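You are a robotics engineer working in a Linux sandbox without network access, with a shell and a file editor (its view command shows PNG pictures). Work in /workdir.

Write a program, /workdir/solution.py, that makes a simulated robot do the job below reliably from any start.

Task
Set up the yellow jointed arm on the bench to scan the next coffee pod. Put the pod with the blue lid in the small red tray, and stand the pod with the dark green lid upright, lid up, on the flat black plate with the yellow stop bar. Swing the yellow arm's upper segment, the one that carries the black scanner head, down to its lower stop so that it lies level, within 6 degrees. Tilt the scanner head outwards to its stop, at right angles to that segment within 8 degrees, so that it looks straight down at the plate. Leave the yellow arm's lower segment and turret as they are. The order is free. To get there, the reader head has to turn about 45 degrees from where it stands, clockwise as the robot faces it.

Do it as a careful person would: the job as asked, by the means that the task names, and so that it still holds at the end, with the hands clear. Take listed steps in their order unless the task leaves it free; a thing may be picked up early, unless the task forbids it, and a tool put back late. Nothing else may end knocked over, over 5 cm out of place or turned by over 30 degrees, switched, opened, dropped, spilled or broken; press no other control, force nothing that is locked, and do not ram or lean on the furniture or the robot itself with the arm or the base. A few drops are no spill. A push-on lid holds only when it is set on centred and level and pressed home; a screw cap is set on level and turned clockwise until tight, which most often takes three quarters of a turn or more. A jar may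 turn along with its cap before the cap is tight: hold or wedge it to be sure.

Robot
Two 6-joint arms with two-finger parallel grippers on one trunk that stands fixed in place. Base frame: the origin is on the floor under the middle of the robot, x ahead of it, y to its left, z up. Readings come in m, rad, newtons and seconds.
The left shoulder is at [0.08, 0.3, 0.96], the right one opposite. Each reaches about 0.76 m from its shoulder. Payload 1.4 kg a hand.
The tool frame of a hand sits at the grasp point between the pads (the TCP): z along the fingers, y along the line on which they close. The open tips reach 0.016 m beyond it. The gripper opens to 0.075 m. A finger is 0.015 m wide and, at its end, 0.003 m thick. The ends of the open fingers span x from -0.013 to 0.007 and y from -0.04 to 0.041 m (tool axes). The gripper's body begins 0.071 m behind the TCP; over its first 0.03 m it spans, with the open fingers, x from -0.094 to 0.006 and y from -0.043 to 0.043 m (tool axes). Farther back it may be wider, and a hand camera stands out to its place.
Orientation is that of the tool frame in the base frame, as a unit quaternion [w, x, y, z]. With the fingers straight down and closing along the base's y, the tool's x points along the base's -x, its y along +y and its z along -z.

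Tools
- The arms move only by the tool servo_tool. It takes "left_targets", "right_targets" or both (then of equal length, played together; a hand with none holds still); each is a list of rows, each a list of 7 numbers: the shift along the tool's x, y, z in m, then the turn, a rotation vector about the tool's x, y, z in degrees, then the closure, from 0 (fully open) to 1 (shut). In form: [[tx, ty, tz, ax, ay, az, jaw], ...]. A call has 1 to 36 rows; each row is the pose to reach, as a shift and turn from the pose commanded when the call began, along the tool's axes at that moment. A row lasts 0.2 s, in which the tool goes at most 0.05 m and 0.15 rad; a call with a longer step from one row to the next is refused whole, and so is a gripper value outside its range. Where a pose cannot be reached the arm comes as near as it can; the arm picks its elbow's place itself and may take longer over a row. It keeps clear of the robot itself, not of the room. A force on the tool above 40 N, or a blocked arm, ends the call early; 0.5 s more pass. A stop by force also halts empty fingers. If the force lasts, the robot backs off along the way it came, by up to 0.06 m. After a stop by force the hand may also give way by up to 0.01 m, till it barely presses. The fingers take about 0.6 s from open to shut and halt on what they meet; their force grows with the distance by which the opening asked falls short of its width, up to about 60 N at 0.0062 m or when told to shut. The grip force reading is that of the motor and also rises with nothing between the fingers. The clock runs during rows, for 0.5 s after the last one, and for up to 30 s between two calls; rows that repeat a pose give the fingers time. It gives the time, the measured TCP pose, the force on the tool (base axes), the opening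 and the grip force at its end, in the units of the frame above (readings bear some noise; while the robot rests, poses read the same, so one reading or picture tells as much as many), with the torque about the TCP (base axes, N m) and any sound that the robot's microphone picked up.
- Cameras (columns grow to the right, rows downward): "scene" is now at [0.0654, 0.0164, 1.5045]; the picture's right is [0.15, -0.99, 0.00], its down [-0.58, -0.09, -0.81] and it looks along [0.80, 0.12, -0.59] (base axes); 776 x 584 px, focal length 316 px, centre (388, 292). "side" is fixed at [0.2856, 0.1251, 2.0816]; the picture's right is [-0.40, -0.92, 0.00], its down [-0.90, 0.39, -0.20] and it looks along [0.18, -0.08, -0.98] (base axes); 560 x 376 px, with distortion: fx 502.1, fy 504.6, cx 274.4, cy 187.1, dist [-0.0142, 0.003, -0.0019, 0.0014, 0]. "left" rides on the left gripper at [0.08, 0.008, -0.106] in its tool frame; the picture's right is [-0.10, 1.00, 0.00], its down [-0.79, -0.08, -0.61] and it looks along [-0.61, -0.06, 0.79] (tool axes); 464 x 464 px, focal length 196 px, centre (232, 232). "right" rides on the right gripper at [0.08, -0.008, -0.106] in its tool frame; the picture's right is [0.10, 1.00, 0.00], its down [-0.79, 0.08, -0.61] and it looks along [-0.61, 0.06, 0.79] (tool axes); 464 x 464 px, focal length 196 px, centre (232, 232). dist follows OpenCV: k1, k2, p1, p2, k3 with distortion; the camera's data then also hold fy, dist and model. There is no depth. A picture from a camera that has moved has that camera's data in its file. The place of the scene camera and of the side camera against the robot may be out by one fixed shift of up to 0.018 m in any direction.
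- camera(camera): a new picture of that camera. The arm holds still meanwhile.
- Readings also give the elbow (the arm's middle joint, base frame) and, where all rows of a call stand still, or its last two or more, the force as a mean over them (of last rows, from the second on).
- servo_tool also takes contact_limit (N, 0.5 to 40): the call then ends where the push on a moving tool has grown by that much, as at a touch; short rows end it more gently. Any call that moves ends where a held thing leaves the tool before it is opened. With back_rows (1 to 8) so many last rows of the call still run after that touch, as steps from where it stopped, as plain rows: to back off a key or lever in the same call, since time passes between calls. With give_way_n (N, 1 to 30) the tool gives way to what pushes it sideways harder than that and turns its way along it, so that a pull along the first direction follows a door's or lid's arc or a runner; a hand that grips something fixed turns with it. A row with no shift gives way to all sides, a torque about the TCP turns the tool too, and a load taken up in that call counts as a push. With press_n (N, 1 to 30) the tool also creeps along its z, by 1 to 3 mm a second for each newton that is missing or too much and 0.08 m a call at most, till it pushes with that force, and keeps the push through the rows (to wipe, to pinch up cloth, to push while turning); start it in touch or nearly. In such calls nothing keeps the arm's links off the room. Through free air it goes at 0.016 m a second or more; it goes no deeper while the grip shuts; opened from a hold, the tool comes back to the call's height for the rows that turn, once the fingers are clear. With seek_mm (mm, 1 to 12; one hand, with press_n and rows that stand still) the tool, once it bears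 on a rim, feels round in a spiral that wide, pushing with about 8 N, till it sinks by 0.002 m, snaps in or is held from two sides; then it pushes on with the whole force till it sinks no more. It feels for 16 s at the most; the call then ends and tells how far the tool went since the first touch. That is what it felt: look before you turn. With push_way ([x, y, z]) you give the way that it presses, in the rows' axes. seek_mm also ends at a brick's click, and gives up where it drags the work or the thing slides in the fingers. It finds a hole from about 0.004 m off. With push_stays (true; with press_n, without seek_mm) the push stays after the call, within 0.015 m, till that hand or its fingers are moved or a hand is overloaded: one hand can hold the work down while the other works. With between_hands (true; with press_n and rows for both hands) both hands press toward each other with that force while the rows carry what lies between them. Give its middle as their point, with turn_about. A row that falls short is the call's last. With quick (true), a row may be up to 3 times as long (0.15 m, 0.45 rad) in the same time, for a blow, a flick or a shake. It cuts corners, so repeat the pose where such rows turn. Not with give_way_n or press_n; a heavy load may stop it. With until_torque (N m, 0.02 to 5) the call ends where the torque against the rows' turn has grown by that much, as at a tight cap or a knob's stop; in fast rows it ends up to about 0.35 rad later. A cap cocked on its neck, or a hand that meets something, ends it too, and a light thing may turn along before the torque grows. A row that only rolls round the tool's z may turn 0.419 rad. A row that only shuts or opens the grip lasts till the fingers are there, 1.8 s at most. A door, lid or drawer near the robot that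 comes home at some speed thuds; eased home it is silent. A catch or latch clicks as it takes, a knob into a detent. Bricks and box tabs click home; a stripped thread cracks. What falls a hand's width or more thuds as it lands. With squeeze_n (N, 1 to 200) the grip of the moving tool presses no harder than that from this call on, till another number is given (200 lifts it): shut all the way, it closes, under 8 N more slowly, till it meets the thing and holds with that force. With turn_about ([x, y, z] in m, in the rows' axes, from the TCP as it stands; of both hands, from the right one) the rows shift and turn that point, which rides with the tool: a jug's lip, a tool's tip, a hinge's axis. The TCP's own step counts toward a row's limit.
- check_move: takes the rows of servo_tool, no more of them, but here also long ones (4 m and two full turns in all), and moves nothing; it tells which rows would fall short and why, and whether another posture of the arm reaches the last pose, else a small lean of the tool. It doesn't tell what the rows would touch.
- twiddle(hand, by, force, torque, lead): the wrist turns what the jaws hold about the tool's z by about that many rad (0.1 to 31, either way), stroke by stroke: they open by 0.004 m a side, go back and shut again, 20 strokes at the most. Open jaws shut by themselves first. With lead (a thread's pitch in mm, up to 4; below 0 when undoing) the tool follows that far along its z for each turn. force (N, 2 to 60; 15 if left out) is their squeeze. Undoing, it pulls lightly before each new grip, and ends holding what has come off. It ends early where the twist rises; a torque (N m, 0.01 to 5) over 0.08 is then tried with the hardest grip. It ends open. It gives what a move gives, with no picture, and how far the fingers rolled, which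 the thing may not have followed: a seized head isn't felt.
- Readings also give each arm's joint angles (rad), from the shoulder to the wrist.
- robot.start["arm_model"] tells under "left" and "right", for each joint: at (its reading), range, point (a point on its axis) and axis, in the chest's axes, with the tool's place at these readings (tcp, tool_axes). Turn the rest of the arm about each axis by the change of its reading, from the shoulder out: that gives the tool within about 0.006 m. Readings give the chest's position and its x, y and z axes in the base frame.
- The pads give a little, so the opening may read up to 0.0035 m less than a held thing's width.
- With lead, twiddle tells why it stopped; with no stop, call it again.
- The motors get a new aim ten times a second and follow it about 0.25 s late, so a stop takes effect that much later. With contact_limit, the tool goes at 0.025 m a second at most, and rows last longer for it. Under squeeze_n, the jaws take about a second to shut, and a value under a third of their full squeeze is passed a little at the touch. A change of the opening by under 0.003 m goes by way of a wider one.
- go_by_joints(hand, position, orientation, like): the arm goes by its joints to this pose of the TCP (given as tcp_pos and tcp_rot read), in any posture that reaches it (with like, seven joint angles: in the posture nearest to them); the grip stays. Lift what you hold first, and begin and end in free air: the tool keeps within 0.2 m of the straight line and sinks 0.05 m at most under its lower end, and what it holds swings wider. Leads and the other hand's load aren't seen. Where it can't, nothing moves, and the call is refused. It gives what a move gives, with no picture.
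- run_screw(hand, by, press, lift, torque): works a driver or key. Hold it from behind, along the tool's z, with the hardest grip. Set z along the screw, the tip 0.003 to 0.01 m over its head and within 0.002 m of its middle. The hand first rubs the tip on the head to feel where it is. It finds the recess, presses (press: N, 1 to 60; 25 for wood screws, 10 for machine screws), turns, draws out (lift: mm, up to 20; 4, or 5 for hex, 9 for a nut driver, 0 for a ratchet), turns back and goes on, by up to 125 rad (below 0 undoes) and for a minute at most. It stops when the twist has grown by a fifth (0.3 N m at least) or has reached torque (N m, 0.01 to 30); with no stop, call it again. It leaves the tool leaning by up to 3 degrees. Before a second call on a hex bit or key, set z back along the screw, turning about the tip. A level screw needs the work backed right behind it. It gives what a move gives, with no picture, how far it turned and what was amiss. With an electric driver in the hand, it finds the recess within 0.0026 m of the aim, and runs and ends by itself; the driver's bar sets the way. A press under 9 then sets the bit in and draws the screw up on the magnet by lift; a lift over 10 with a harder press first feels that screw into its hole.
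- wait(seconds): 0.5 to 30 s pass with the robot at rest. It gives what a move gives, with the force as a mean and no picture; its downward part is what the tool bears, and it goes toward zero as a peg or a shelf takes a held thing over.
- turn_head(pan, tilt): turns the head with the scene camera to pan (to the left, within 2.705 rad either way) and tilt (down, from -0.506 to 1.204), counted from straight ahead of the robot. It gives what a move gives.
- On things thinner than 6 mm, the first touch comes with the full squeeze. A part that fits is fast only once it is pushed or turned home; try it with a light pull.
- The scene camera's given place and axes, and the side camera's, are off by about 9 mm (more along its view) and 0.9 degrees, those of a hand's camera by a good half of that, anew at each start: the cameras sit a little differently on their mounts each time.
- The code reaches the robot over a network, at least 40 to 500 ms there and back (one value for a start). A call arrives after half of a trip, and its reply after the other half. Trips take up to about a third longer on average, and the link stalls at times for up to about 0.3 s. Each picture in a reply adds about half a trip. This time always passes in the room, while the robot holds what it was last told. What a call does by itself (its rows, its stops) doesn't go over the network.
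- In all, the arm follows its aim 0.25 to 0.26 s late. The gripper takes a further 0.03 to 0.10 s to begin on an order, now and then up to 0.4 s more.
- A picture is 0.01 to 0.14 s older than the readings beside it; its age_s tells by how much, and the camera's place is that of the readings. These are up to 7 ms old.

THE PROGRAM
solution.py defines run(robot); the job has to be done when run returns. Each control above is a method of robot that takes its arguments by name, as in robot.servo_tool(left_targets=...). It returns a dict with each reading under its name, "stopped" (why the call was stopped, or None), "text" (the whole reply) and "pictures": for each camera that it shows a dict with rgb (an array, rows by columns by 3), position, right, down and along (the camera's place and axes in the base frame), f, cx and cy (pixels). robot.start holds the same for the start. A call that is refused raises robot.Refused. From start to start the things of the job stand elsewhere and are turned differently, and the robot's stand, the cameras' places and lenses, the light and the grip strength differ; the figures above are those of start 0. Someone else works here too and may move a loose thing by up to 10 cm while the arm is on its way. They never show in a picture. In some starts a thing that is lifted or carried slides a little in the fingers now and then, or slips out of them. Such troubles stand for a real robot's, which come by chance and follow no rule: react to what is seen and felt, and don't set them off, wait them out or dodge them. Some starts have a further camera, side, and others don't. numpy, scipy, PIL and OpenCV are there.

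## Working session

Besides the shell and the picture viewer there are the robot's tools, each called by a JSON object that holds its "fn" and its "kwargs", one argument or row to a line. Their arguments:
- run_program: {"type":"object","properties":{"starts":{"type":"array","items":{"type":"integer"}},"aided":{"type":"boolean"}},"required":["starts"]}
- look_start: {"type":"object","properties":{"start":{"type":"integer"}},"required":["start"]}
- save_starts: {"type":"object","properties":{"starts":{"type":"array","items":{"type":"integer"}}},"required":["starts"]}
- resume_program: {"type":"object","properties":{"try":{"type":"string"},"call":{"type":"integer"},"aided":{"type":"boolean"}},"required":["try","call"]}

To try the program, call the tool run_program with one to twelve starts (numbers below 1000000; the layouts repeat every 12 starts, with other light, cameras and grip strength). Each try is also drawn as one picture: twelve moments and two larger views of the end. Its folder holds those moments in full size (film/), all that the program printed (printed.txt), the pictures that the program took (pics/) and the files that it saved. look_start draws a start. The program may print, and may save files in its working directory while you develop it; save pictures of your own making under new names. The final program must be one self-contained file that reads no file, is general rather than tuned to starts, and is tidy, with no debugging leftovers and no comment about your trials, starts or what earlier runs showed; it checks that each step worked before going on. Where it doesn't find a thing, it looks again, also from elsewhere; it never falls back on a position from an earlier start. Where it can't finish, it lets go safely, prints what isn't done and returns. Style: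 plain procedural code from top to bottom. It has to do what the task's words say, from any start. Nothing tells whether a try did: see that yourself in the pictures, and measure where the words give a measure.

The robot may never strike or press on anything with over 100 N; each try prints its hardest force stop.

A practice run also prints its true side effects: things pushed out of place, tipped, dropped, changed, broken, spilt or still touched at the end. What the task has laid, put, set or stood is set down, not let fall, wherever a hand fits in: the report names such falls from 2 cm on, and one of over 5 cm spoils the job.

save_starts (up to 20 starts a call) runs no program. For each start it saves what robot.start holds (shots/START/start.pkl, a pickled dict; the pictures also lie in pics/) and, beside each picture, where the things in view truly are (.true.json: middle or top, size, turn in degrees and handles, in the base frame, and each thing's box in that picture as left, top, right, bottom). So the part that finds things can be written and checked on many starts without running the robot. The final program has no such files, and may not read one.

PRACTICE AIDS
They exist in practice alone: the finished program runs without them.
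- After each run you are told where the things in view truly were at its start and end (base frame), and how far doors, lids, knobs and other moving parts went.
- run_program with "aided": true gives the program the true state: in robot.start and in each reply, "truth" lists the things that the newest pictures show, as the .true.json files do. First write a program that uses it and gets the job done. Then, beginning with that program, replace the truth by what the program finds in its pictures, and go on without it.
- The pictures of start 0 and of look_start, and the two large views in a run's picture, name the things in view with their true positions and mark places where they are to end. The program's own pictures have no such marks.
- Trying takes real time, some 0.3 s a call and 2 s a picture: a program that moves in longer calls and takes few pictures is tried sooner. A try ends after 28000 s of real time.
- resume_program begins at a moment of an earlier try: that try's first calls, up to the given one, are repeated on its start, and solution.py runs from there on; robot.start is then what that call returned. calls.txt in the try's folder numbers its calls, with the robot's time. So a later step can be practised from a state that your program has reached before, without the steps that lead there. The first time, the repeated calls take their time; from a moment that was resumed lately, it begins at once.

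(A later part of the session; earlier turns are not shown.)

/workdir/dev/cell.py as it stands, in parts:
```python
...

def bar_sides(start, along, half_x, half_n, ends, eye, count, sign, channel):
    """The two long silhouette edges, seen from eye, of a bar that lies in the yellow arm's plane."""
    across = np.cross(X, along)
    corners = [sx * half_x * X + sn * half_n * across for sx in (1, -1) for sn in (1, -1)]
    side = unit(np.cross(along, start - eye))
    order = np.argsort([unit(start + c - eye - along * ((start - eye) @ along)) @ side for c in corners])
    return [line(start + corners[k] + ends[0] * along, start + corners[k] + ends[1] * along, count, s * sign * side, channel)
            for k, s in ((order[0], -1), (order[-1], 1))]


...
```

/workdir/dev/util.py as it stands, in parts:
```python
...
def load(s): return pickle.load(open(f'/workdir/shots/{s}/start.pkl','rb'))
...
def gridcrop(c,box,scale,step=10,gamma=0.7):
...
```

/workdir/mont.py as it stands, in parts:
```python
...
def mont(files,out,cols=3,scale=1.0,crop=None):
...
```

```bash
cd /workdir; cat dev/util.py dev/fing.py dev/fing2.py mont.py; tail -60 solution.py; cat shots/0/*.true.json | head -150; ls shots/0 shots/0/*
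```

```text
import json,pickle,glob,numpy as np,cv2,sys
sys.path.insert(0,'/workdir')
from mont import mont
def load(s): return pickle.load(open(f'/workdir/shots/{s}/start.pkl','rb'))
def truth(s):
    th={}
    for f in glob.glob(f'/workdir/shots/{s}/pics/*.true.json'):
        for t in json.load(open(f))['things']:
            th[t['name']+('_top' if 'top' in t else '')]=t
    return th
def proj(c,P):
    P=np.asarray(P,float)-np.asarray(c['position'])
    z=P@np.asarray(c['along'])
    return np.stack([c['cx']+c['f']*(P@np.asarray(c['right']))/z,c['cy']+c.get('fy',c['f'])*(P@np.asarray(c['down']))/z],-1)
def ray(c,uv):
    uv=np.asarray(uv,float)
    return ((uv[...,0:1]-c['cx'])/c['f'])*np.asarray(c['right'])+((uv[...,1:2]-c['cy'])/c.get('fy',c['f']))*np.asarray(c['down'])+np.asarray(c['along'])
def runpic(run,name):
    c=json.load(open(f'{run}/pics/{name}.json')); c['rgb']=cv2.imread(f'{run}/pics/{name}.png')[...,::-1].copy()
    for k in('position','right','down','along'): c[k]=np.array(c[k])
    return c
def crop(c,uv,r,scale):
    im=cv2.copyMakeBorder(c['rgb'][...,::-1],r,r,r,r,cv2.BORDER_CONSTANT)
    u,v=int(uv[0]),int(uv[1])
    return cv2.resize(im[v:v+2*r,u:u+2*r],None,fx=scale,fy=scale,interpolation=cv2.INTER_CUBIC)
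def gridcrop(c,box,scale,step=10,gamma=0.7):
    l,t,r,b=box
    im=c['rgb'][t:b,l:r,::-1]
    im=(255*(im/255.)**gamma).astype(np.uint8)
    im=cv2.resize(im,None,fx=scale,fy=scale,interpolation=cv2.INTER_CUBIC)
    for u in range((l//step+1)*step,r,step):
        x=int((u-l+0.5)*scale); cv2.line(im,(x,0),(x,8),(0,255,255),1)
        if u%(2*step)==0: cv2.putText(im,str(u),(x-12,20),0,0.4,(0,255,255),1)
    for v in range((t//step+1)*step,b,step):
        y=int((v-t+0.5)*scale); cv2.line(im,(0,y),(8,y),(0,255,255),1)
        if v%(2*step)==0: cv2.putText(im,str(v),(10,y+4),0,0.4,(0,255,255),1)
    return im
import sys; sys.path.insert(0,'dev')
from util import *
from vis import *
from scipy.optimize import least_squares
np.set_printoptions(precision=4,suppress=True,linewidth=150)
def toolview(c,h):
    v=make_view(c);s=1 if h=='left' else -1
    v['pos']=np.array([0.0795,0.008*s,-0.1063]);v['axes']=np.array([[-0.0978*s,0.9952,0],[-0.7871,-0.0774*s,-0.6119],[-0.609,-0.0597*s,0.791]]).T
    return v
P0=np.array([0.0375,0.0385, 0.0395,0.0425,0.059,0.062, 0.0375, 0.016,-0.056])
def outline(p):
    o=[]
    for s in(1,-1):
        o+=[line([-0.016,s*p[0],0.012],[-0.055,s*p[1],-0.035],12,-s*Y),line([0.006,s*p[2],0.013],[0.006,s*p[3],-0.001],5,s*Y),
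            line([0.006,s*(p[3]+.001),-0.006],[0.006,s*p[4],-0.038],10,s*Y),line([0.006,s*(p[4]+.001),-0.043],[0.006,s*p[5],-0.052],4,s*Y),
            line([0.006,s*0.0382,p[7]],[0.006,s*0.039,p[7]],3,Z)]
    o+=[line([0.004,0.008,p[8]],[0.004,0.024,p[8]],5,Z)]
    return np.concatenate(o)
def draw(v,o,centre,move,hits=None,sc=3):
    im=cv2.resize((255*(v['rgb'][...,::-1]/255)**.6).astype(np.uint8),None,fx=sc,fy=sc,interpolation=cv2.INTER_CUBIC)
    for k,u in enumerate(project(v,displaced(o[:,:3],centre,move))[0]):
        if abs(u).max()<5000: cv2.circle(im,tuple(((u+.5)*sc).astype(int)),2,(0,255,0) if hits is None or hits[k] else (255,0,255),-1)
    return im
if __name__=='__main__':
    V=[toolview(load(s)['pictures'][h],h) for s in range(20) for h in('left','right')]
    sp=np.r_[0.005,0.005,0.006,[0.006]*3];p=P0.copy()
    for it in range(3):
        o=outline(p);F=[match(v,o,v['pos'],sp,tries=1500) for v in V];M=[]
        for v,(m,h,s) in zip(V,F):
            uv,n=edge_pixels(v,o,v['pos'],m);off,f=edge_offsets(v,o,uv[0],n[0],4-it);M.append((uv[0]+off[:,None]*n[0],n[0],f))
        def res(x):
            o=outline(x[:9]);r=[(x[:9]-P0)/0.01,[(x[0]-0.0375)/0.0002]]
            for k,(v,(m,n,f)) in enumerate(zip(V,M)):
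                mv=x[9+6*k:][:6];r+=[((project(v,displaced(o[:,:3],v['pos'],mv))[0]-m)*n).sum(1)[f],mv/sp*.5]
            return np.concatenate(r)
        r=least_squares(res,np.r_[p,np.ravel([f[0] for f in F])],loss='cauchy',f_scale=0.7,x_scale=0.01,max_nfev=6);p=r.x[:9];print(p,np.median(abs(r.fun)))
    mv=r.x[9:].reshape(-1,6);print(mv.mean(0),mv.std(0),[round(f[1].mean(),2) for f in F])
    mont([draw(v,outline(p),v['pos'],m,f[1],1.5)[250:530,90:620] for v,m,f in list(zip(V,mv,F))[:12]],'v/a.png',3)
import sys; sys.path.insert(0,'dev')
from util import *
from fing import *
# outer polyline y's at fixed z's (x=0.007), inner edge y's, slide z
P0=np.array([0.0375,0.039,0.0405,0.044,0.059,0.062,-0.058,0.016,-0.006,-0.044])
def outline(p,w,side):
    o=[];d=(w-0.075)/2
    for s in(1,-1):
        o+=[line([0.007,s*(p[2]+d),0.013],[0.007,s*(p[3]+d),-0.003],5,s*Y),
            line([0.007,s*(p[3]+d+.0015),-0.009],[0.007,s*(p[4]+d),-0.042],10,s*Y),line([0.007,s*(p[4]+d+.001),-0.047],[0.007,s*(p[5]+d),-0.056],4,s*Y)]
        if w>0.02: o+=[line([-0.016,s*(p[0]+d),0.011],[-0.042,s*(p[1]+d),-0.02],10,-s*Y)]
        o+=[line([0.007,s*(0.0385+d),p[7]],[0.007,s*(0.0395+d),p[7]],3,Z)]
    if w>0.07: o+=[line([0.007,side*0.008,p[6]],[0.007,side*0.022,p[6]],5,Z)]
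    return np.concatenate(o)
G=[]
for r in('003_start4','003_start8'):
    L=pickle.load(open(f'runs/{r}/log.pkl','rb'))
    for h in('left','right'): G.append([(toolview(e['pic'],h),e['w'],1 if h=='left' else -1) for e in L if e['cam']==h and e['name'] in('open','half','shut')])
print([[w for _,w,_ in g] for g in G])
G+=[[(toolview(load(s)['pictures'][h],h),0.075,1 if h=='left' else -1)] for s in range(20) for h in('left','right')]
sp=np.r_[0.005,0.005,0.006,[0.006]*3];p=P0.copy()
mv=[match(g[0][0],outline(p,*g[0][1:]),g[0][0]['pos'],sp,tries=1500)[0] for g in G]
for it in range(4):
    M=[]
    for g,m in zip(G,mv):
        M.append([])
        for v,w,s in g:
            o=outline(p,w,s);uv,n=edge_pixels(v,o,v['pos'],m);off,f=edge_offsets(v,o,uv[0],n[0],5-it);M[-1].append((uv[0]+off[:,None]*n[0],n[0],f))
    def res(x):
        r=[(x[:10]-P0)/0.01];C={}
        for k,(g,MM) in enumerate(zip(G,M)):
            m6=x[10+6*k:][:6];r.append(m6/sp*.5)
            for (v,w,s),(m,n,f) in zip(g,MM):
                if (w,s) not in C: C[w,s]=outline(x[:10],w,s)
                r+=[((project(v,displaced(C[w,s][:,:3],v['pos'],m6))[0]-m)*n).sum(1)[f]*(2 if len(g)>1 else 1)]
        r.append([(x[7]-0.016)/0.0001])
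        return np.concatenate(r)
    r=least_squares(res,np.r_[p,np.ravel(mv)],loss='cauchy',f_scale=0.7,x_scale=0.01,max_nfev=5);p=r.x[:10];mv=r.x[10:].reshape(-1,6);print(p,np.median(abs(r.fun)),mv.mean(0),mv.std(0))
mont([draw(v,outline(p,w,s),v['pos'],m,None,2)[360:700,120:820] for g,m in list(zip(G,mv))[:2] for v,w,s in g],'v/a.png',3)
import sys,cv2,numpy as np
def mont(files,out,cols=3,scale=1.0,crop=None):
    ims=[]
    for f in files:
        im=cv2.imread(f) if isinstance(f,str) else f
        if crop: im=im[crop[1]:crop[3],crop[0]:crop[2]]
        im=cv2.resize(im,None,fx=scale,fy=scale,interpolation=cv2.INTER_CUBIC if scale>1 else cv2.INTER_AREA)
        ims.append(im)
    h=max(i.shape[0] for i in ims);w=max(i.shape[1] for i in ims)
    rows=(len(ims)+cols-1)//cols
    M=np.zeros((rows*h,cols*w,3),np.uint8)
    for k,i in enumerate(ims):
        M[k//cols*h:k//cols*h+i.shape[0],k%cols*w:k%cols*w+i.shape[1]]=i
    cv2.imwrite(out,M)
if __name__=='__main__':
    mont(sys.argv[4:],sys.argv[1],int(sys.argv[2]),float(sys.argv[3]))
    """Poses from a (left out) to b, no further apart than step and degrees."""
    swing = Rot.from_matrix(a[1].T @ b[1]).as_rotvec()
    count = int(np.ceil(max(np.linalg.norm(b[0] - a[0]) / step, np.degrees(np.linalg.norm(swing)) / degrees, 1)))
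    return [(a[0] + k / count * (b[0] - a[0]), a[1] @ Rot.from_rotvec(k / count * swing).as_matrix()) for k in range(1, count + 1)]


def play(job, hand, poses, **options):
    """Command poses (base frame, one a row). True if no stop ended them."""
    for first in range(0, len(poses), 36):
        pos, rot = job["command"][hand]
        part = poses[first:first + 36]
        rows = [[*map(float, rot.T @ (p - pos)), *map(float, Rot.from_matrix(rot.T @ r).as_rotvec(degrees=True)), job["jaw"][hand]]
                for p, r in part]
        job["reading"] = job["robot"].servo_tool(**{hand + "_targets": rows}, **options)
        job["command"][hand] = part[-1]
        if job["reading"]["stopped"]:
            print("stopped:", job["reading"]["stopped"])
            job["command"][hand] = read_pose(job, hand)
            return False
    return True


def move(job, hand, waypoints, step=0.03, **options):
    """Take the hand through poses in the cell along straight lines."""
    poses = [job["command"][hand]]
    for pos, rot in waypoints:
        poses += between(poses[-1], as_read(job, hand, pos, rot), step)
    return play(job, hand, poses[1:] + poses[-1:], **options)


def set_jaw(job, hand, width, **options):
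    job["jaw"][hand] = float(np.clip(1 - width / 0.075, 0, 1))
    return play(job, hand, [job["command"][hand]] * 3, **options)


def begin(robot):
    job = {"robot": robot, "reading": robot.start, "cell": (np.zeros(3), np.eye(3)),
           "error": {hand: (np.zeros(3), np.eye(3)) for hand in SIDE}, "jaw": {hand: 0.0 for hand in SIDE}}
    job["command"] = {hand: read_pose(job, hand) for hand in SIDE}
    return job
import pickle
def run(robot):
    job=begin(robot);LOG=[]
    th={t['name']:t for t in robot.start['truth']}
    T=np.array(th['yellow arm turret']['pivot'])*[1,1,0]
    def snap(c,name):
        r=robot.camera(camera=c);p=dict(r['pictures'][c]);LOG.append(dict(name=name,cam=c,pic=p,T=T,truth=th,pose=read_pose(job,c) if c!='scene' else None,w=job['reading'].get(c+'_grip_width')))
    rest={h:(np.array([0.27,0.33*SIDE[h],0.99]),aim(0,15)) for h in SIDE}
    for h in SIDE:
        p,R=read_pose(job,h);move(job,h,[(p+[-0.05,0,0.04],R),rest[h]])
    job['reading']=robot.turn_head(pan=0.0,tilt=0.8);snap('scene','s')
    for h in SIDE:
        move(job,h,[(np.array([0.34,0.22*SIDE[h],1.15]),aim(-10*SIDE[h],75))]);snap(h,'open')
        set_jaw(job,h,0.0);snap(h,'shut');set_jaw(job,h,0.04);snap(h,'half');set_jaw(job,h,0.075)
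        if h=='left': P=[([-0.12,0.25,1.16],0,90),([-0.1,0.25,1.1],-30,80),([-0.12,0.3,0.98],-20,30),([-0.04,0.3,0.92],-10,35),([-0.03,0.2,0.92],-70,45),([0.0,0.15,0.9],-80,45),([-0.08,0.3,0.92],-40,35),([-0.12,0.3,0.98],-20,30)]
        else: P=[([-0.13,0.15,1.25],20,95),([-0.1,0.2,1.15],20,90),([-0.12,0.16,0.98],10,40),([-0.05,0.17,0.91],0,45),([-0.05,0.25,0.91],40,45),([-0.15,0.15,0.98],10,40)]
        for p,az,t in P:
            move(job,h,[(T+p,aim(az,t))]);snap(h,'cell')
        move(job,h,[rest[h]])
    pickle.dump(LOG,open('log.pkl','wb'))
shots/0/start.pkl

shots/0:
pics
start.pkl

shots/0/pics:
000_left.json
000_left.png
000_left.true.json
000_right.json
000_right.png
000_right.true.json
000_scene.json
000_scene.png
000_scene.true.json
000_side.json
000_side.png
000_side.true.jsoncat: 'shots/0/*.true.json': No such file or directory
```

```bash
cd /workdir; cat shots/0/pics/000_scene.true.json | head -c 5000; echo; cat dev/bundle.py; cat dev/t1.py dev/t2.py; cat dev/m2.py dev/m3.py
```

```text
{"time_s": 0.0, "things": [{"name": "rejected decaf pod", "centre": [0.518, 0.14, 0.825], "size": [0.05, 0.05, 0.045], "yaw": 120.0, "tilt": 0, "foot_top_z": [0.803, 0.848], "box": [352, 390, 373, 416]}, {"name": "reject tray", "top": [0.613, 0.3, 0.805], "size": [0.098, 0.158], "yaw": -68.0}, {"name": "coffee pod", "centre": [0.456, -0.037, 0.822], "size": [0.05, 0.05, 0.045], "yaw": 96.0, "tilt": 0, "foot_top_z": [0.8, 0.845], "box": [426, 423, 450, 453]}, {"name": "reading nest", "top": [0.512, 0.165, 0.803], "size": [0.128, 0.18], "yaw": 90.0, "box": [312, 377, 386, 457]}, {"name": "yellow arm upper segment", "centre": [0.506, -0.02, 1.224], "handles": [[0.51, 0.062, 1.271]], "moves": "turns", "axis": [1.0, 0.0, 0.0], "pivot": [0.51, -0.085, 1.186], "now": 30.0, "shut_open":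 [0.0, 60.0], "box": [355, 204, 507, 324]}, {"name": "reader head", "centre": [0.509, 0.124, 1.282], "handles": [[0.51, 0.119, 1.263]], "moves": "turns", "axis": [-1.0, 0.0, 0.0], "pivot": [0.51, 0.132, 1.311], "now": 45.0, "shut_open": [0.0, 45.0], "box": [336, 195, 381, 264]}, {"name": "leak tester lid", "centre": [0.495, 0.45, 0.896], "handles": [[0.513, 0.45, 0.937]], "moves": "turns", "axis": [0.0, -1.0, 0.0], "pivot": [0.44, 0.45, 0.89], "now": -0.0, "shut_open": [0.0, 105.0], "box": [205, 358, 244, 404]}, {"name": "leak tester catch", "centre": [0.571, 0.45, 0.879], "handles": [[0.573, 0.45, 0.886]], "moves": "turns", "axis": [0.0, 0.0, 1.0], "pivot": [0.573, 0.45, 0.869], "now": 0.0, "shut_open": [0.0, 90.0]}, {"name": "reject tray", "centre": [0.613, 0.3, 0.827], "size": [0.11, 0.17, 0.05], "yaw": -68.0, "tilt": 1, "foot_top_z": [0.8, 0.853], "box": [289, 335, 337, 401]}, {"name": "yellow arm turret", "centre": [0.503, -0.13, 0.912], "moves": "turns", "axis": [0.0, 0.0, 1.0], "pivot": [0.51, -0.13, 0.865], "now": -0.0, "shut_open": [0.0, -70.0], "box": [462, 378, 505, 430]}, {"name": "rear case flap", "centre": [0.443, -0.478, 1.026], "handles": [[0.431, -0.478, 1.071]], "moves": "turns", "axis": [0.0, -1.0, 0.0], "pivot": [0.458, -0.478, 0.972], "now": 104.0, "shut_open": [0.0, 150.0], "box": [672, 395, 776, 437]}, {"name": "leak test button", "centre": [0.613, 0.5, 0.866], "handles": [[0.613, 0.5, 0.873]], "moves": "slides", "axis": [0.0, 0.0, -1.0], "now": -0.0, "shut_open": [0.0, 0.004]}, {"name": "yellow arm lower segment", "centre": [0.51, -0.108, 1.053], "handles": [[0.51, -0.107, 1.058]], "moves": "turns", "axis": [-1.0, 0.0, 0.0], "pivot": [0.51, -0.13, 0.93], "now": -0.0, "shut_open": [0.0, -20.0], "box": [473, 308, 502, 397]}, {"name": "right case flap",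 "centre": [0.63, -0.353, 1.032], "handles": [[0.63, -0.347, 1.078]], "moves": "turns", "axis": [-1.0, 0.0, 0.0], "pivot": [0.63, -0.363, 0.977], "now": 98.0, "shut_open": [0.0, 150.0], "box": [567, 265, 649, 392]}, {"name": "shipping case", "centre": [0.63, -0.478, 0.886], "size": [0.23, 0.344, 0.172], "yaw": 90.0, "tilt": 0, "foot_top_z": [0.8, 0.972], "box": [549, 303, 741, 482]}, {"name": "check scale", "centre": [0.522, 0.655, 0.809], "size": [0.18, 0.25, 0.018], "yaw": 90.0, "tilt": 0, "foot_top_z": [0.8, 0.818], "box": [157, 362, 220, 430]}]}
import sys; sys.path.insert(0,'dev')
from util import *
import fing
from scipy.optimize import least_squares
exec(open('dev/vis.py').read()+open('dev/kin.py').read()+open('dev/cell.py').read())
np.set_printoptions(precision=1,suppress=True,linewidth=150)
DIM.update(lr=0.0222,lR=0.025)
V=[]
for r in('003_start4','003_start8'):
    for e in pickle.load(open(f'runs/{r}/log.pkl','rb')):
        if e['name'] in('cell','s','open'):
            v=make_view(e['pic']);v['pos']-=e['T'];v['pods']=[np.array(e['truth'][n]['centre'])-e['T']+[0,0,0.0228] for n in('coffee pod','rejected decaf pod')];v['n']=r+e['cam'];V.append(v)
for s in range(0,20,2):
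    t=truth(s);T=np.array(t['yellow arm turret']['pivot'])*[1,1,0];v=make_view(load(s)['pictures']['scene']);v['pos']-=T
    v['pods']=[np.array(t[n]['centre'])-T+[0,0,0.0228] for n in('coffee pod','rejected decaf pod')];v['n']='scene%d'%s;V.append(v)
def outline(v):
    o=[base_outline(v['pos']),upper_outline(30,v['pos']),head_outline(30,45,v['pos'])]
    for p in v['pods']: o+=[arc(p,X,Y,DIM['lr'],range(0,360,20))]
    return np.concatenate(o)
sp=np.r_[[0.012]*3,[0.05]*3]
F=[match(v,outline(v),v['pos'],sp if 'scene' not in v['n'] else sp*[1,1,1,.3,.3,.3]) for v in V];mv=[f[0] for f in F]
keys=['ux','uw','uh','u0','lx','lw','lh','l0','px0','px1','pw','bx','bz','kx','kw','wx','wr','hx','hw','h1','tr','tz','lr'];D0=np.array([DIM[k] for k in keys])
for it in range(5):
    M=[]
    for k,v in enumerate(V):
        o=outline(v);mv[k]=refine(v,o,v['pos'],mv[k],sp,(3,2))[0];uv,n=edge_pixels(v,o,v['pos'],mv[k]);off,f=edge_offsets(v,o,uv[0],n[0],3 if it<3 else 2);M.append((uv[0]+off[:,None]*n[0],n[0],f))
    nk=len(keys);x=np.array([DIM[k] for k in keys]);H=np.zeros((nk+6*len(V),)*2);g=np.zeros(len(H));allr=[]
    for k,(v,(m,n,f)) in enumerate(zip(V,M)):
        def r(mvk): return ((project(v,displaced(outline(v)[:,:3],v['pos'],mvk))[0]-m)*n).sum(1)[f]
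        r0=r(mv[k]);J=[]
        for key in keys:
            DIM[key]+=1e-5;J.append((r(mv[k])-r0)/1e-5);DIM[key]-=1e-5
        J+=[(r(mv[k]+1e-5*e)-r0)/1e-5 for e in np.eye(6)];J=np.array(J).T;w=1/(1+(r0/0.7)**2);ix=np.r_[0:nk,nk+6*k:nk+6*k+6]
        H[np.ix_(ix,ix)]+=J.T@(J*w[:,None]);g[ix]-=J.T@(w*r0);allr.append(r0)
        H[ix[nk:],ix[nk:]]+=0.3/sp**2;g[ix[nk:]]-=0.3*mv[k]/sp**2
    H[range(nk),range(nk)]+=1/0.005**2;g[:nk]-=(x-D0)/0.005**2
    d=np.linalg.solve(H,g)
    for key,dd in zip(keys,d): DIM[key]+=dd
    mv=[m+dd for m,dd in zip(mv,d[nk:].reshape(-1,6))];print(np.median(abs(np.concatenate(allr))))
print({k:round(float(DIM[k]),4) for k in keys})
ims=[]
for v,m in zip(V,mv):
    o=outline(v);m,h,s=refine(v,o,v['pos'],m,sp,(2,));print(v['n'],m[:3]*1000,np.degrees(m[3:]),h.sum(),s.sum())
    if 'scene' not in v['n']: ims.append(fing.draw(v,o,v['pos'],m,h,1))
mont(ims[:16],'v/a.png',4)
import sys; sys.path.insert(0,'dev')
from util import *
exec(open('dev/vis.py').read()+open('dev/kin.py').read())
np.set_printoptions(precision=3,suppress=True,linewidth=150)
print(arm_posture('left',np.array([0.3966,0.3008,0.8939]),aim(0,0)))
def room(h,T,p,R,w,obs):
    a,sp=arm_posture(h,p+T,R);a[:,:3]-=T;s=np.r_[hand_spheres(p,R,w),a]
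    return min(distance(s,obs).min(),(s[4:,2]-s[4:,3])[np.r_[0:9,13:len(s)-4]].min()-BENCH),sp
def trayb(c,yaw):
    R=turn(Z,yaw);c=np.array([c[0],c[1],BENCH+.027])
    return [block(c+R@[s*0.052,0,0],[0.003,0.085,0.027],R) for s in(1,-1)]+[block(c+R@[0,s*0.082,0],[0.055,0.003,0.027],R) for s in(1,-1)]
for s in range(12):
    t=truth(s);T=np.array(t['yellow arm turret']['pivot'])*[1,1,0]
    G=np.array(t['coffee pod']['centre'])-T;B=np.array(t['rejected decaf pod']['centre'])-T;Tr=np.array(t['reject tray']['centre'])-T
    tb=trayb(Tr,t['reject tray']['yaw']);gb=[block(G,[.025,.025,.023],rounded=True)]
    print('==',s,T)
    for name,p,w,obs in(('B',B,.075,tb+gb),('T',Tr,.06,tb+gb),('G',G,.075,tb),('P',PLATE+.022*Z,.075,tb)):
        p=p*[1,1,0]+[0,0,0.833];out=''
        for h in SIDE:
            o=''
            for tilt in(10,20,30,35,40,45,50,55):
                best=(-1,0)
                for az in range(-90,91,10):
                    c,sp=room(h,T,p,aim(az,tilt),w,fixtures(30)+obs)
                    if sp>0.008 and c>best[0]: best=(c,az)
                o+=' %3d/%3d'%(best[0]*1000,best[1]) if best[0]>0 else '    .   '
            out+=' |'+o
        print(name,out)
exec(open('dev/t1.py').read().split('for s in range(12)')[0])
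for s in (10,2,0,4,6):
    t=truth(s);T=np.array(t['yellow arm turret']['pivot'])*[1,1,0]
    G=np.array(t['coffee pod']['centre'])-T;G[2]=0.838;obs=fixtures(30);res=[]
    for h in SIDE:
      res=[]
      for tilt in range(20,60,5):
        for az in range(-110,91,5):
            R=aim(az,tilt);c,sp=room(h,T,G,R,0.07,obs)
            if sp>0.006:
                a,sp=arm_posture(h,G+T,R);a[:,:3]-=T;S=np.r_[hand_spheres(G,R,0.07),a];D=np.array([distance(S,[o]) for o in obs])
                res.append((round(c*1000),tilt,az,round(sp*1000),tuple(map(int,np.unravel_index(D.argmin(),D.shape)))))
      print(s,G,h,sorted(res)[::-1][:4])
import sys; sys.path.insert(0,'dev')
from util import *
from scipy.spatial.transform import Rotation as Rot
L=pickle.load(open('runs/002_start3/log.pkl','rb'))
def pose(txt,h):
    d={l.split(':')[0]:l.split(':',1)[1] for l in txt.split('\n') if ':' in l}
    q=eval(d[h+'_tcp_rot']);return np.array(eval(d[h+'_tcp_pos'])),Rot.from_quat(q[1:]+q[:1]).as_matrix()
def rect(c,p,R,a,b,o,ra,rb):
    A,B=np.meshgrid(np.arange(*ra,0.0004),np.arange(*rb,0.0004))
    P=p+(A[...,None]*np.array(a)+B[...,None]*np.array(b)+np.array(o))@R.T
    u=(proj(c,P)-.5).astype(np.float32);im=cv2.remap((255*(c['rgb'][...,::-1]/255.)**0.5).astype(np.uint8),u[...,0],u[...,1],cv2.INTER_CUBIC)
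    for t in np.arange(-0.3,0.2,0.02):
        x=int((t-ra[0])/0.0004);y=int((t-rb[0])/0.0004)
        cv2.putText(im,'%d'%round(t*1000),(x-10,12),0,0.35,(0,255,255));cv2.putText(im,'%d'%round(t*1000),(0,y+4),0,0.35,(0,255,255))
        for s in np.arange(-0.3,0.2,0.02): cv2.circle(im,(x,int((s-rb[0])/0.0004)),1,(0,255,255),-1)
    return im
p,R=np.array([0.36,-0.12,1.122]),Rot.from_euler('y',-90,degrees=True).as_matrix()@np.diag([-1,1,-1.])
a=rect(runpic('runs/002_start3','015_left'),p,R,[0,0,1],[1,0,0],[0,0.0,0],(-0.28,0.04),(-0.17,0.13))
p,R=np.array([0.3565,0.1,1.149]),Rot.from_euler('z',-90,degrees=True).as_matrix()@R
b=rect(runpic('runs/002_start3','016_scene'),p,R,[0,0,1],[0,1,0],[-0.01,0.0,0],(-0.28,0.04),(-0.13,0.13))
ims=[gridcrop(load(s)['pictures']['right'],(130,180,330,300),2,gamma=.6) for s in range(8)]
mont(ims,'v/b.png',4)
mont([a,b],'v/a.png',2)
import sys; sys.path.insert(0,'dev')
from util import *
from scipy.spatial.transform import Rotation as Rot
np.set_printoptions(precision=4,suppress=True,linewidth=150)
for h in('left','right'):
    A=[]
    for s in range(20):
        d=load(s);c=d['pictures'][h];q=d[h+'_tcp_rot'];R=Rot.from_quat(q[1:]+q[:1]).as_matrix()
        A.append(np.r_[R.T@(c['position']-d[h+'_tcp_pos']),R.T@c['right'],R.T@c['down'],R.T@c['along']])
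    print(h,np.mean(A,0),np.std(A,0))
a=gridcrop(runpic('runs/002_start3','023_left'),(70,190,420,370),4.5,gamma=.5)
cv2.imwrite('v/a.png',a)
```

View /workdir/start0/pics/000_scene.png

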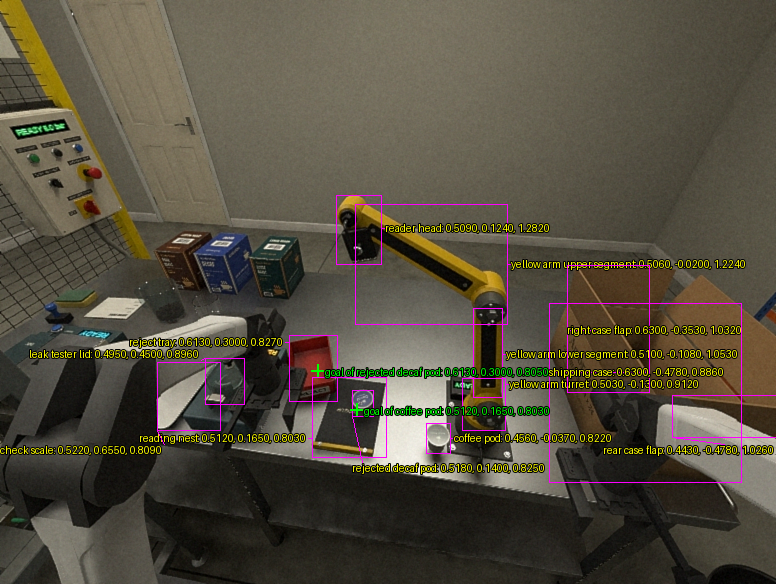

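```bash
cd /workdir; python - <<'E'
import re
s=open('dev/cell.py').read()
new='''DIM = dict(ux=.016, uw=.0101, uh=.017, u0=.0378, lx=.0193, lw=.0132, lh=.0222, l0=.0443, px0=-.0985, px1=.0938, pw=.0672, bx=-.0907, bz=.0157, kx=-.0685, kw=.0689, wx=.0256, wr=.0119, hx=.0184, hw=.0206, h1=.0701, tr=.0415, tz=.0641, lr=.0219)
'''
s=new+s[s.index('\n\ndef bar_sides'):]
open('dev/cell.py','w').write(s)
E
time python dev/bundle.py
```

```text
0.20914131866138044
0.2018406721381149
0.19868978985286148
0.19874271538407765
0.19703996799964185
{'ux': 0.0158, 'uw': 0.0101, 'uh': 0.0171, 'u0': 0.0378, 'lx': 0.019, 'lw': 0.0132, 'lh': 0.0222, 'l0': 0.0442, 'px0': -0.0986, 'px1': 0.0936, 'pw': 0.0672, 'bx': -0.0913, 'bz': 0.0165, 'kx': -0.0685, 'kw': 0.0689, 'wx': 0.0258, 'wr': 0.0119, 'hx': 0.0182, 'hw': 0.0206, 'h1': 0.0701, 'tr': 0.0415, 'tz': 0.0641, 'lr': 0.0219}
003_start4scene [ 2.3 -7.3 10. ] [ 0.3  0.6 -0.7] 227 237
003_start4left [-9.  -0.8  7.5] [-2.3 -4.3 -0.5] 83 122
003_start4left [-11.7   3.1  15.4] [-3.9 -1.9 -1.8] 51 88
003_start4left [-3.2 -7.  10.8] [-4.7 -4.1 -0.7] 97 128
003_start4left [-5.1 -4.2  3.8] [-3.  -3.2 -0. ] 148 162
003_start4left [-5.3 -3.6  4. ] [-2.7 -3.5  0.1] 106 109
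003_start4left [-3.3 -7.8  7.9] [-2.7 -3.5 -0.7] 74 94
003_start4left [-0.5 -8.9  7.3] [-3.4 -3.1 -1.3] 54 76
003_start4left [-3.9 -3.6  3.9] [-2.6 -3.7 -0.2] 118 162
003_start4left [-5.8 -5.3  3.3] [-3.  -3.4 -0.3] 147 162
003_start4right [-0.2 18.7 15.4] [ 0.4 -1.  -3.1] 53 126
003_start4right [-17.1   2.   17.3] [ 3.9  1.  -0.7] 53 75
003_start4right [-11.4  -4.4  12.3] [ 3.9 -0.8  1.3] 44 75
003_start4right [-8.7  3.9  6.9] [ 3.3 -1.8 -0.7] 133 158
003_start4right [-9.2  4.1  8.1] [ 3.1 -1.9 -0.6] 89 102
003_start4right [-9.6  3.2  8.3] [ 3.1 -1.9 -0.3] 62 66
003_start4right [-10.2   4.6   8.3] [ 3.4 -1.6 -0.4] 128 162
003_start8scene [-2.6 -3.6 16.2] [-0.6 -0.4 -0.3] 219 237
003_start8left [ 7.5 -5.3  6.2] [-6.6  0.4  0.5] 101 136
003_start8left [ 7.4 -5.9 16.2] [-7.2  1.  -1.2] 61 94
003_start8left [ 5.2 -7.2 10.8] [-6.2  2.5 -0.3] 93 122
003_start8left [ 6.  -9.1 -4.2] [-4.8  1.1  4.3] 135 162
003_start8left [ 7.2 -8.6 -2.7] [-5.1  0.4  4.3] 116 127
003_start8left [ -5.5 -13.    0.5] [-2.9  3.4  2.9] 75 105
003_start8left [  1.9 -17.5  21.7] [-4.4 -0.4  3.2] 58 93
003_start8left [  1.6 -11.3  -2.7] [-4.   1.9  4.2] 97 162
003_start8left [  5.7 -10.1  -3.3] [-4.7  0.9  4.1] 144 162
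003_start8right [10.2 -6.7 -4.6] [-4.1  3.8  1. ] 111 122
003_start8right [  9.7  -0.2 -11.2] [-4.9  1.8 -2.1] 58 75
003_start8right [ 6.5  8.7 -2.8] [-2.7  4.1 -2.9] 59 75
003_start8right [11.9 -9.9  1.9] [-3.7  3.3  2.2] 136 176
003_start8right [ 9.6 -9.4  1.3] [-3.9  3.5  2. ] 121 142
003_start8right [11.4 -4.7  2.1] [-3.6  2.1  2.1] 69 80
003_start8right [10.6 -9.6  1.6] [-3.8  3.1  2.4] 135 199
scene0 [-10.4  -0.7  14.6] [ 0.1 -0.2  0.3] 221 237
scene2 [6.1 3.3 7.3] [ 0.3 -0.1  0.7] 229 237
scene4 [ 2.  -7.2 10.4] [ 0.3  0.6 -0.6] 228 237
scene6 [-13.8  -1.6  11.7] [ 0.1  0.1 -0. ] 225 237
scene8 [-4.2 -3.3 15.5] [-0.6 -0.3 -0.4] 226 237
scene10 [-6.  -7.7  5.6] [-0.6 -0.2  0.5] 227 237
scene12 [-7.2 -5.8  8. ] [-0.   0.1  0.5] 220 237
scene14 [12.9  4.8  8.4] [ 0.2  0.  -0.3] 230 237
scene16 [15.5 -0.4  3.4] [-0.1 -0.6  0.1] 225 237
scene18 [-8.6 -2.3  7.3] [ 0.2  0.6 -0.2] 225 237
real	0m41.978s
user	0m40.870s
sys	0m1.534s
```

View /workdir/v/a.png

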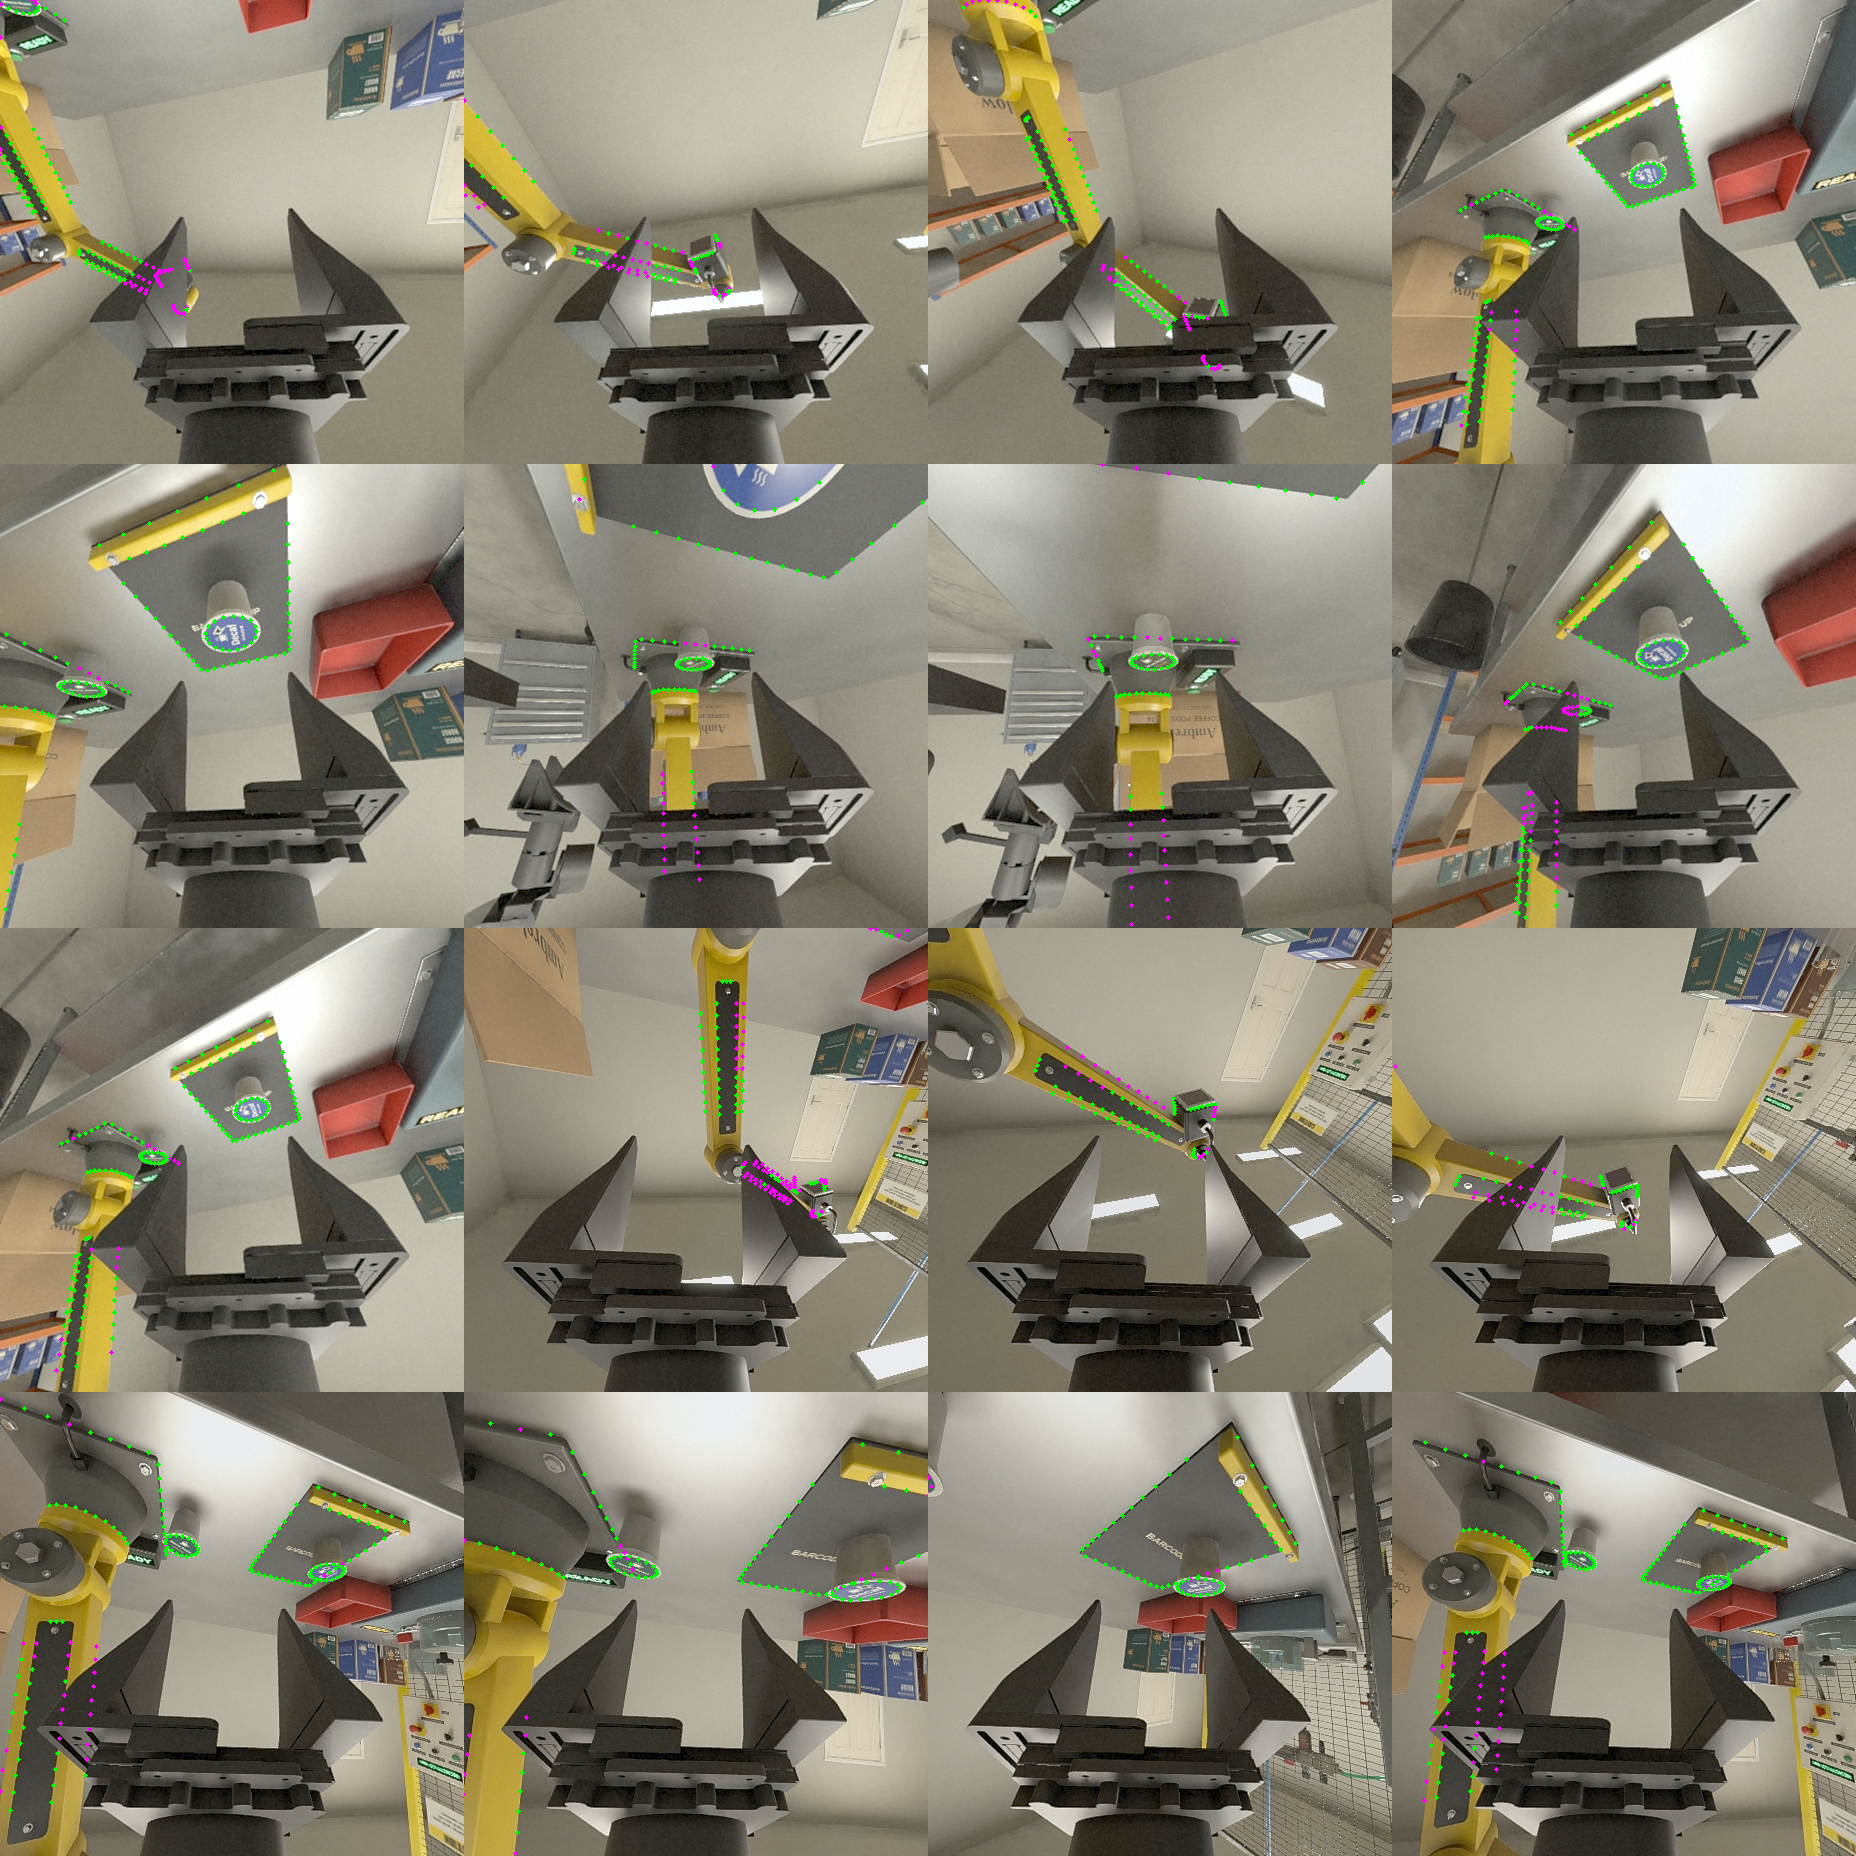

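```bash
cd /workdir; python - <<'E'
import sys; sys.path.insert(0,'dev')
from util import *
L=pickle.load(open('runs/003_start4/log.pkl','rb'))
E=[e for e in L if e['name']=='cell']
print([(e['cam'],np.round(e['pose'][0]-e['T'],2)) for e in E])
a=gridcrop(E[8]['pic'],(0,60,340,260),4,gamma=.6)
b=gridcrop(E[9]['pic'],(0,110,340,270),4,gamma=.6)
mont([a,b],'v/a.png',1)
E
```

```text
[('left', array([-0.12,  0.25,  1.16])), ('left', array([-0.1 ,  0.25,  1.11])), ('left', array([-0.12,  0.3 ,  0.98])), ('left', array([-0.04,  0.3 ,  0.92])), ('left', array([-0.03,  0.2 ,  0.92])), ('left', array([0.  , 0.15, 0.9 ])), ('left', array([-0.08,  0.3 ,  0.92])), ('left', array([-0.12,  0.3 ,  0.97])), ('right', array([-0.13,  0.15,  1.25])), ('right', array([-0.1 ,  0.2 ,  1.16])), ('right', array([-0.12,  0.16,  0.98])), ('right', array([-0.05,  0.17,  0.91])), ('right', array([-0.05,  0.25,  0.91])), ('right', array([-0.15,  0.15,  0.98]))]
```

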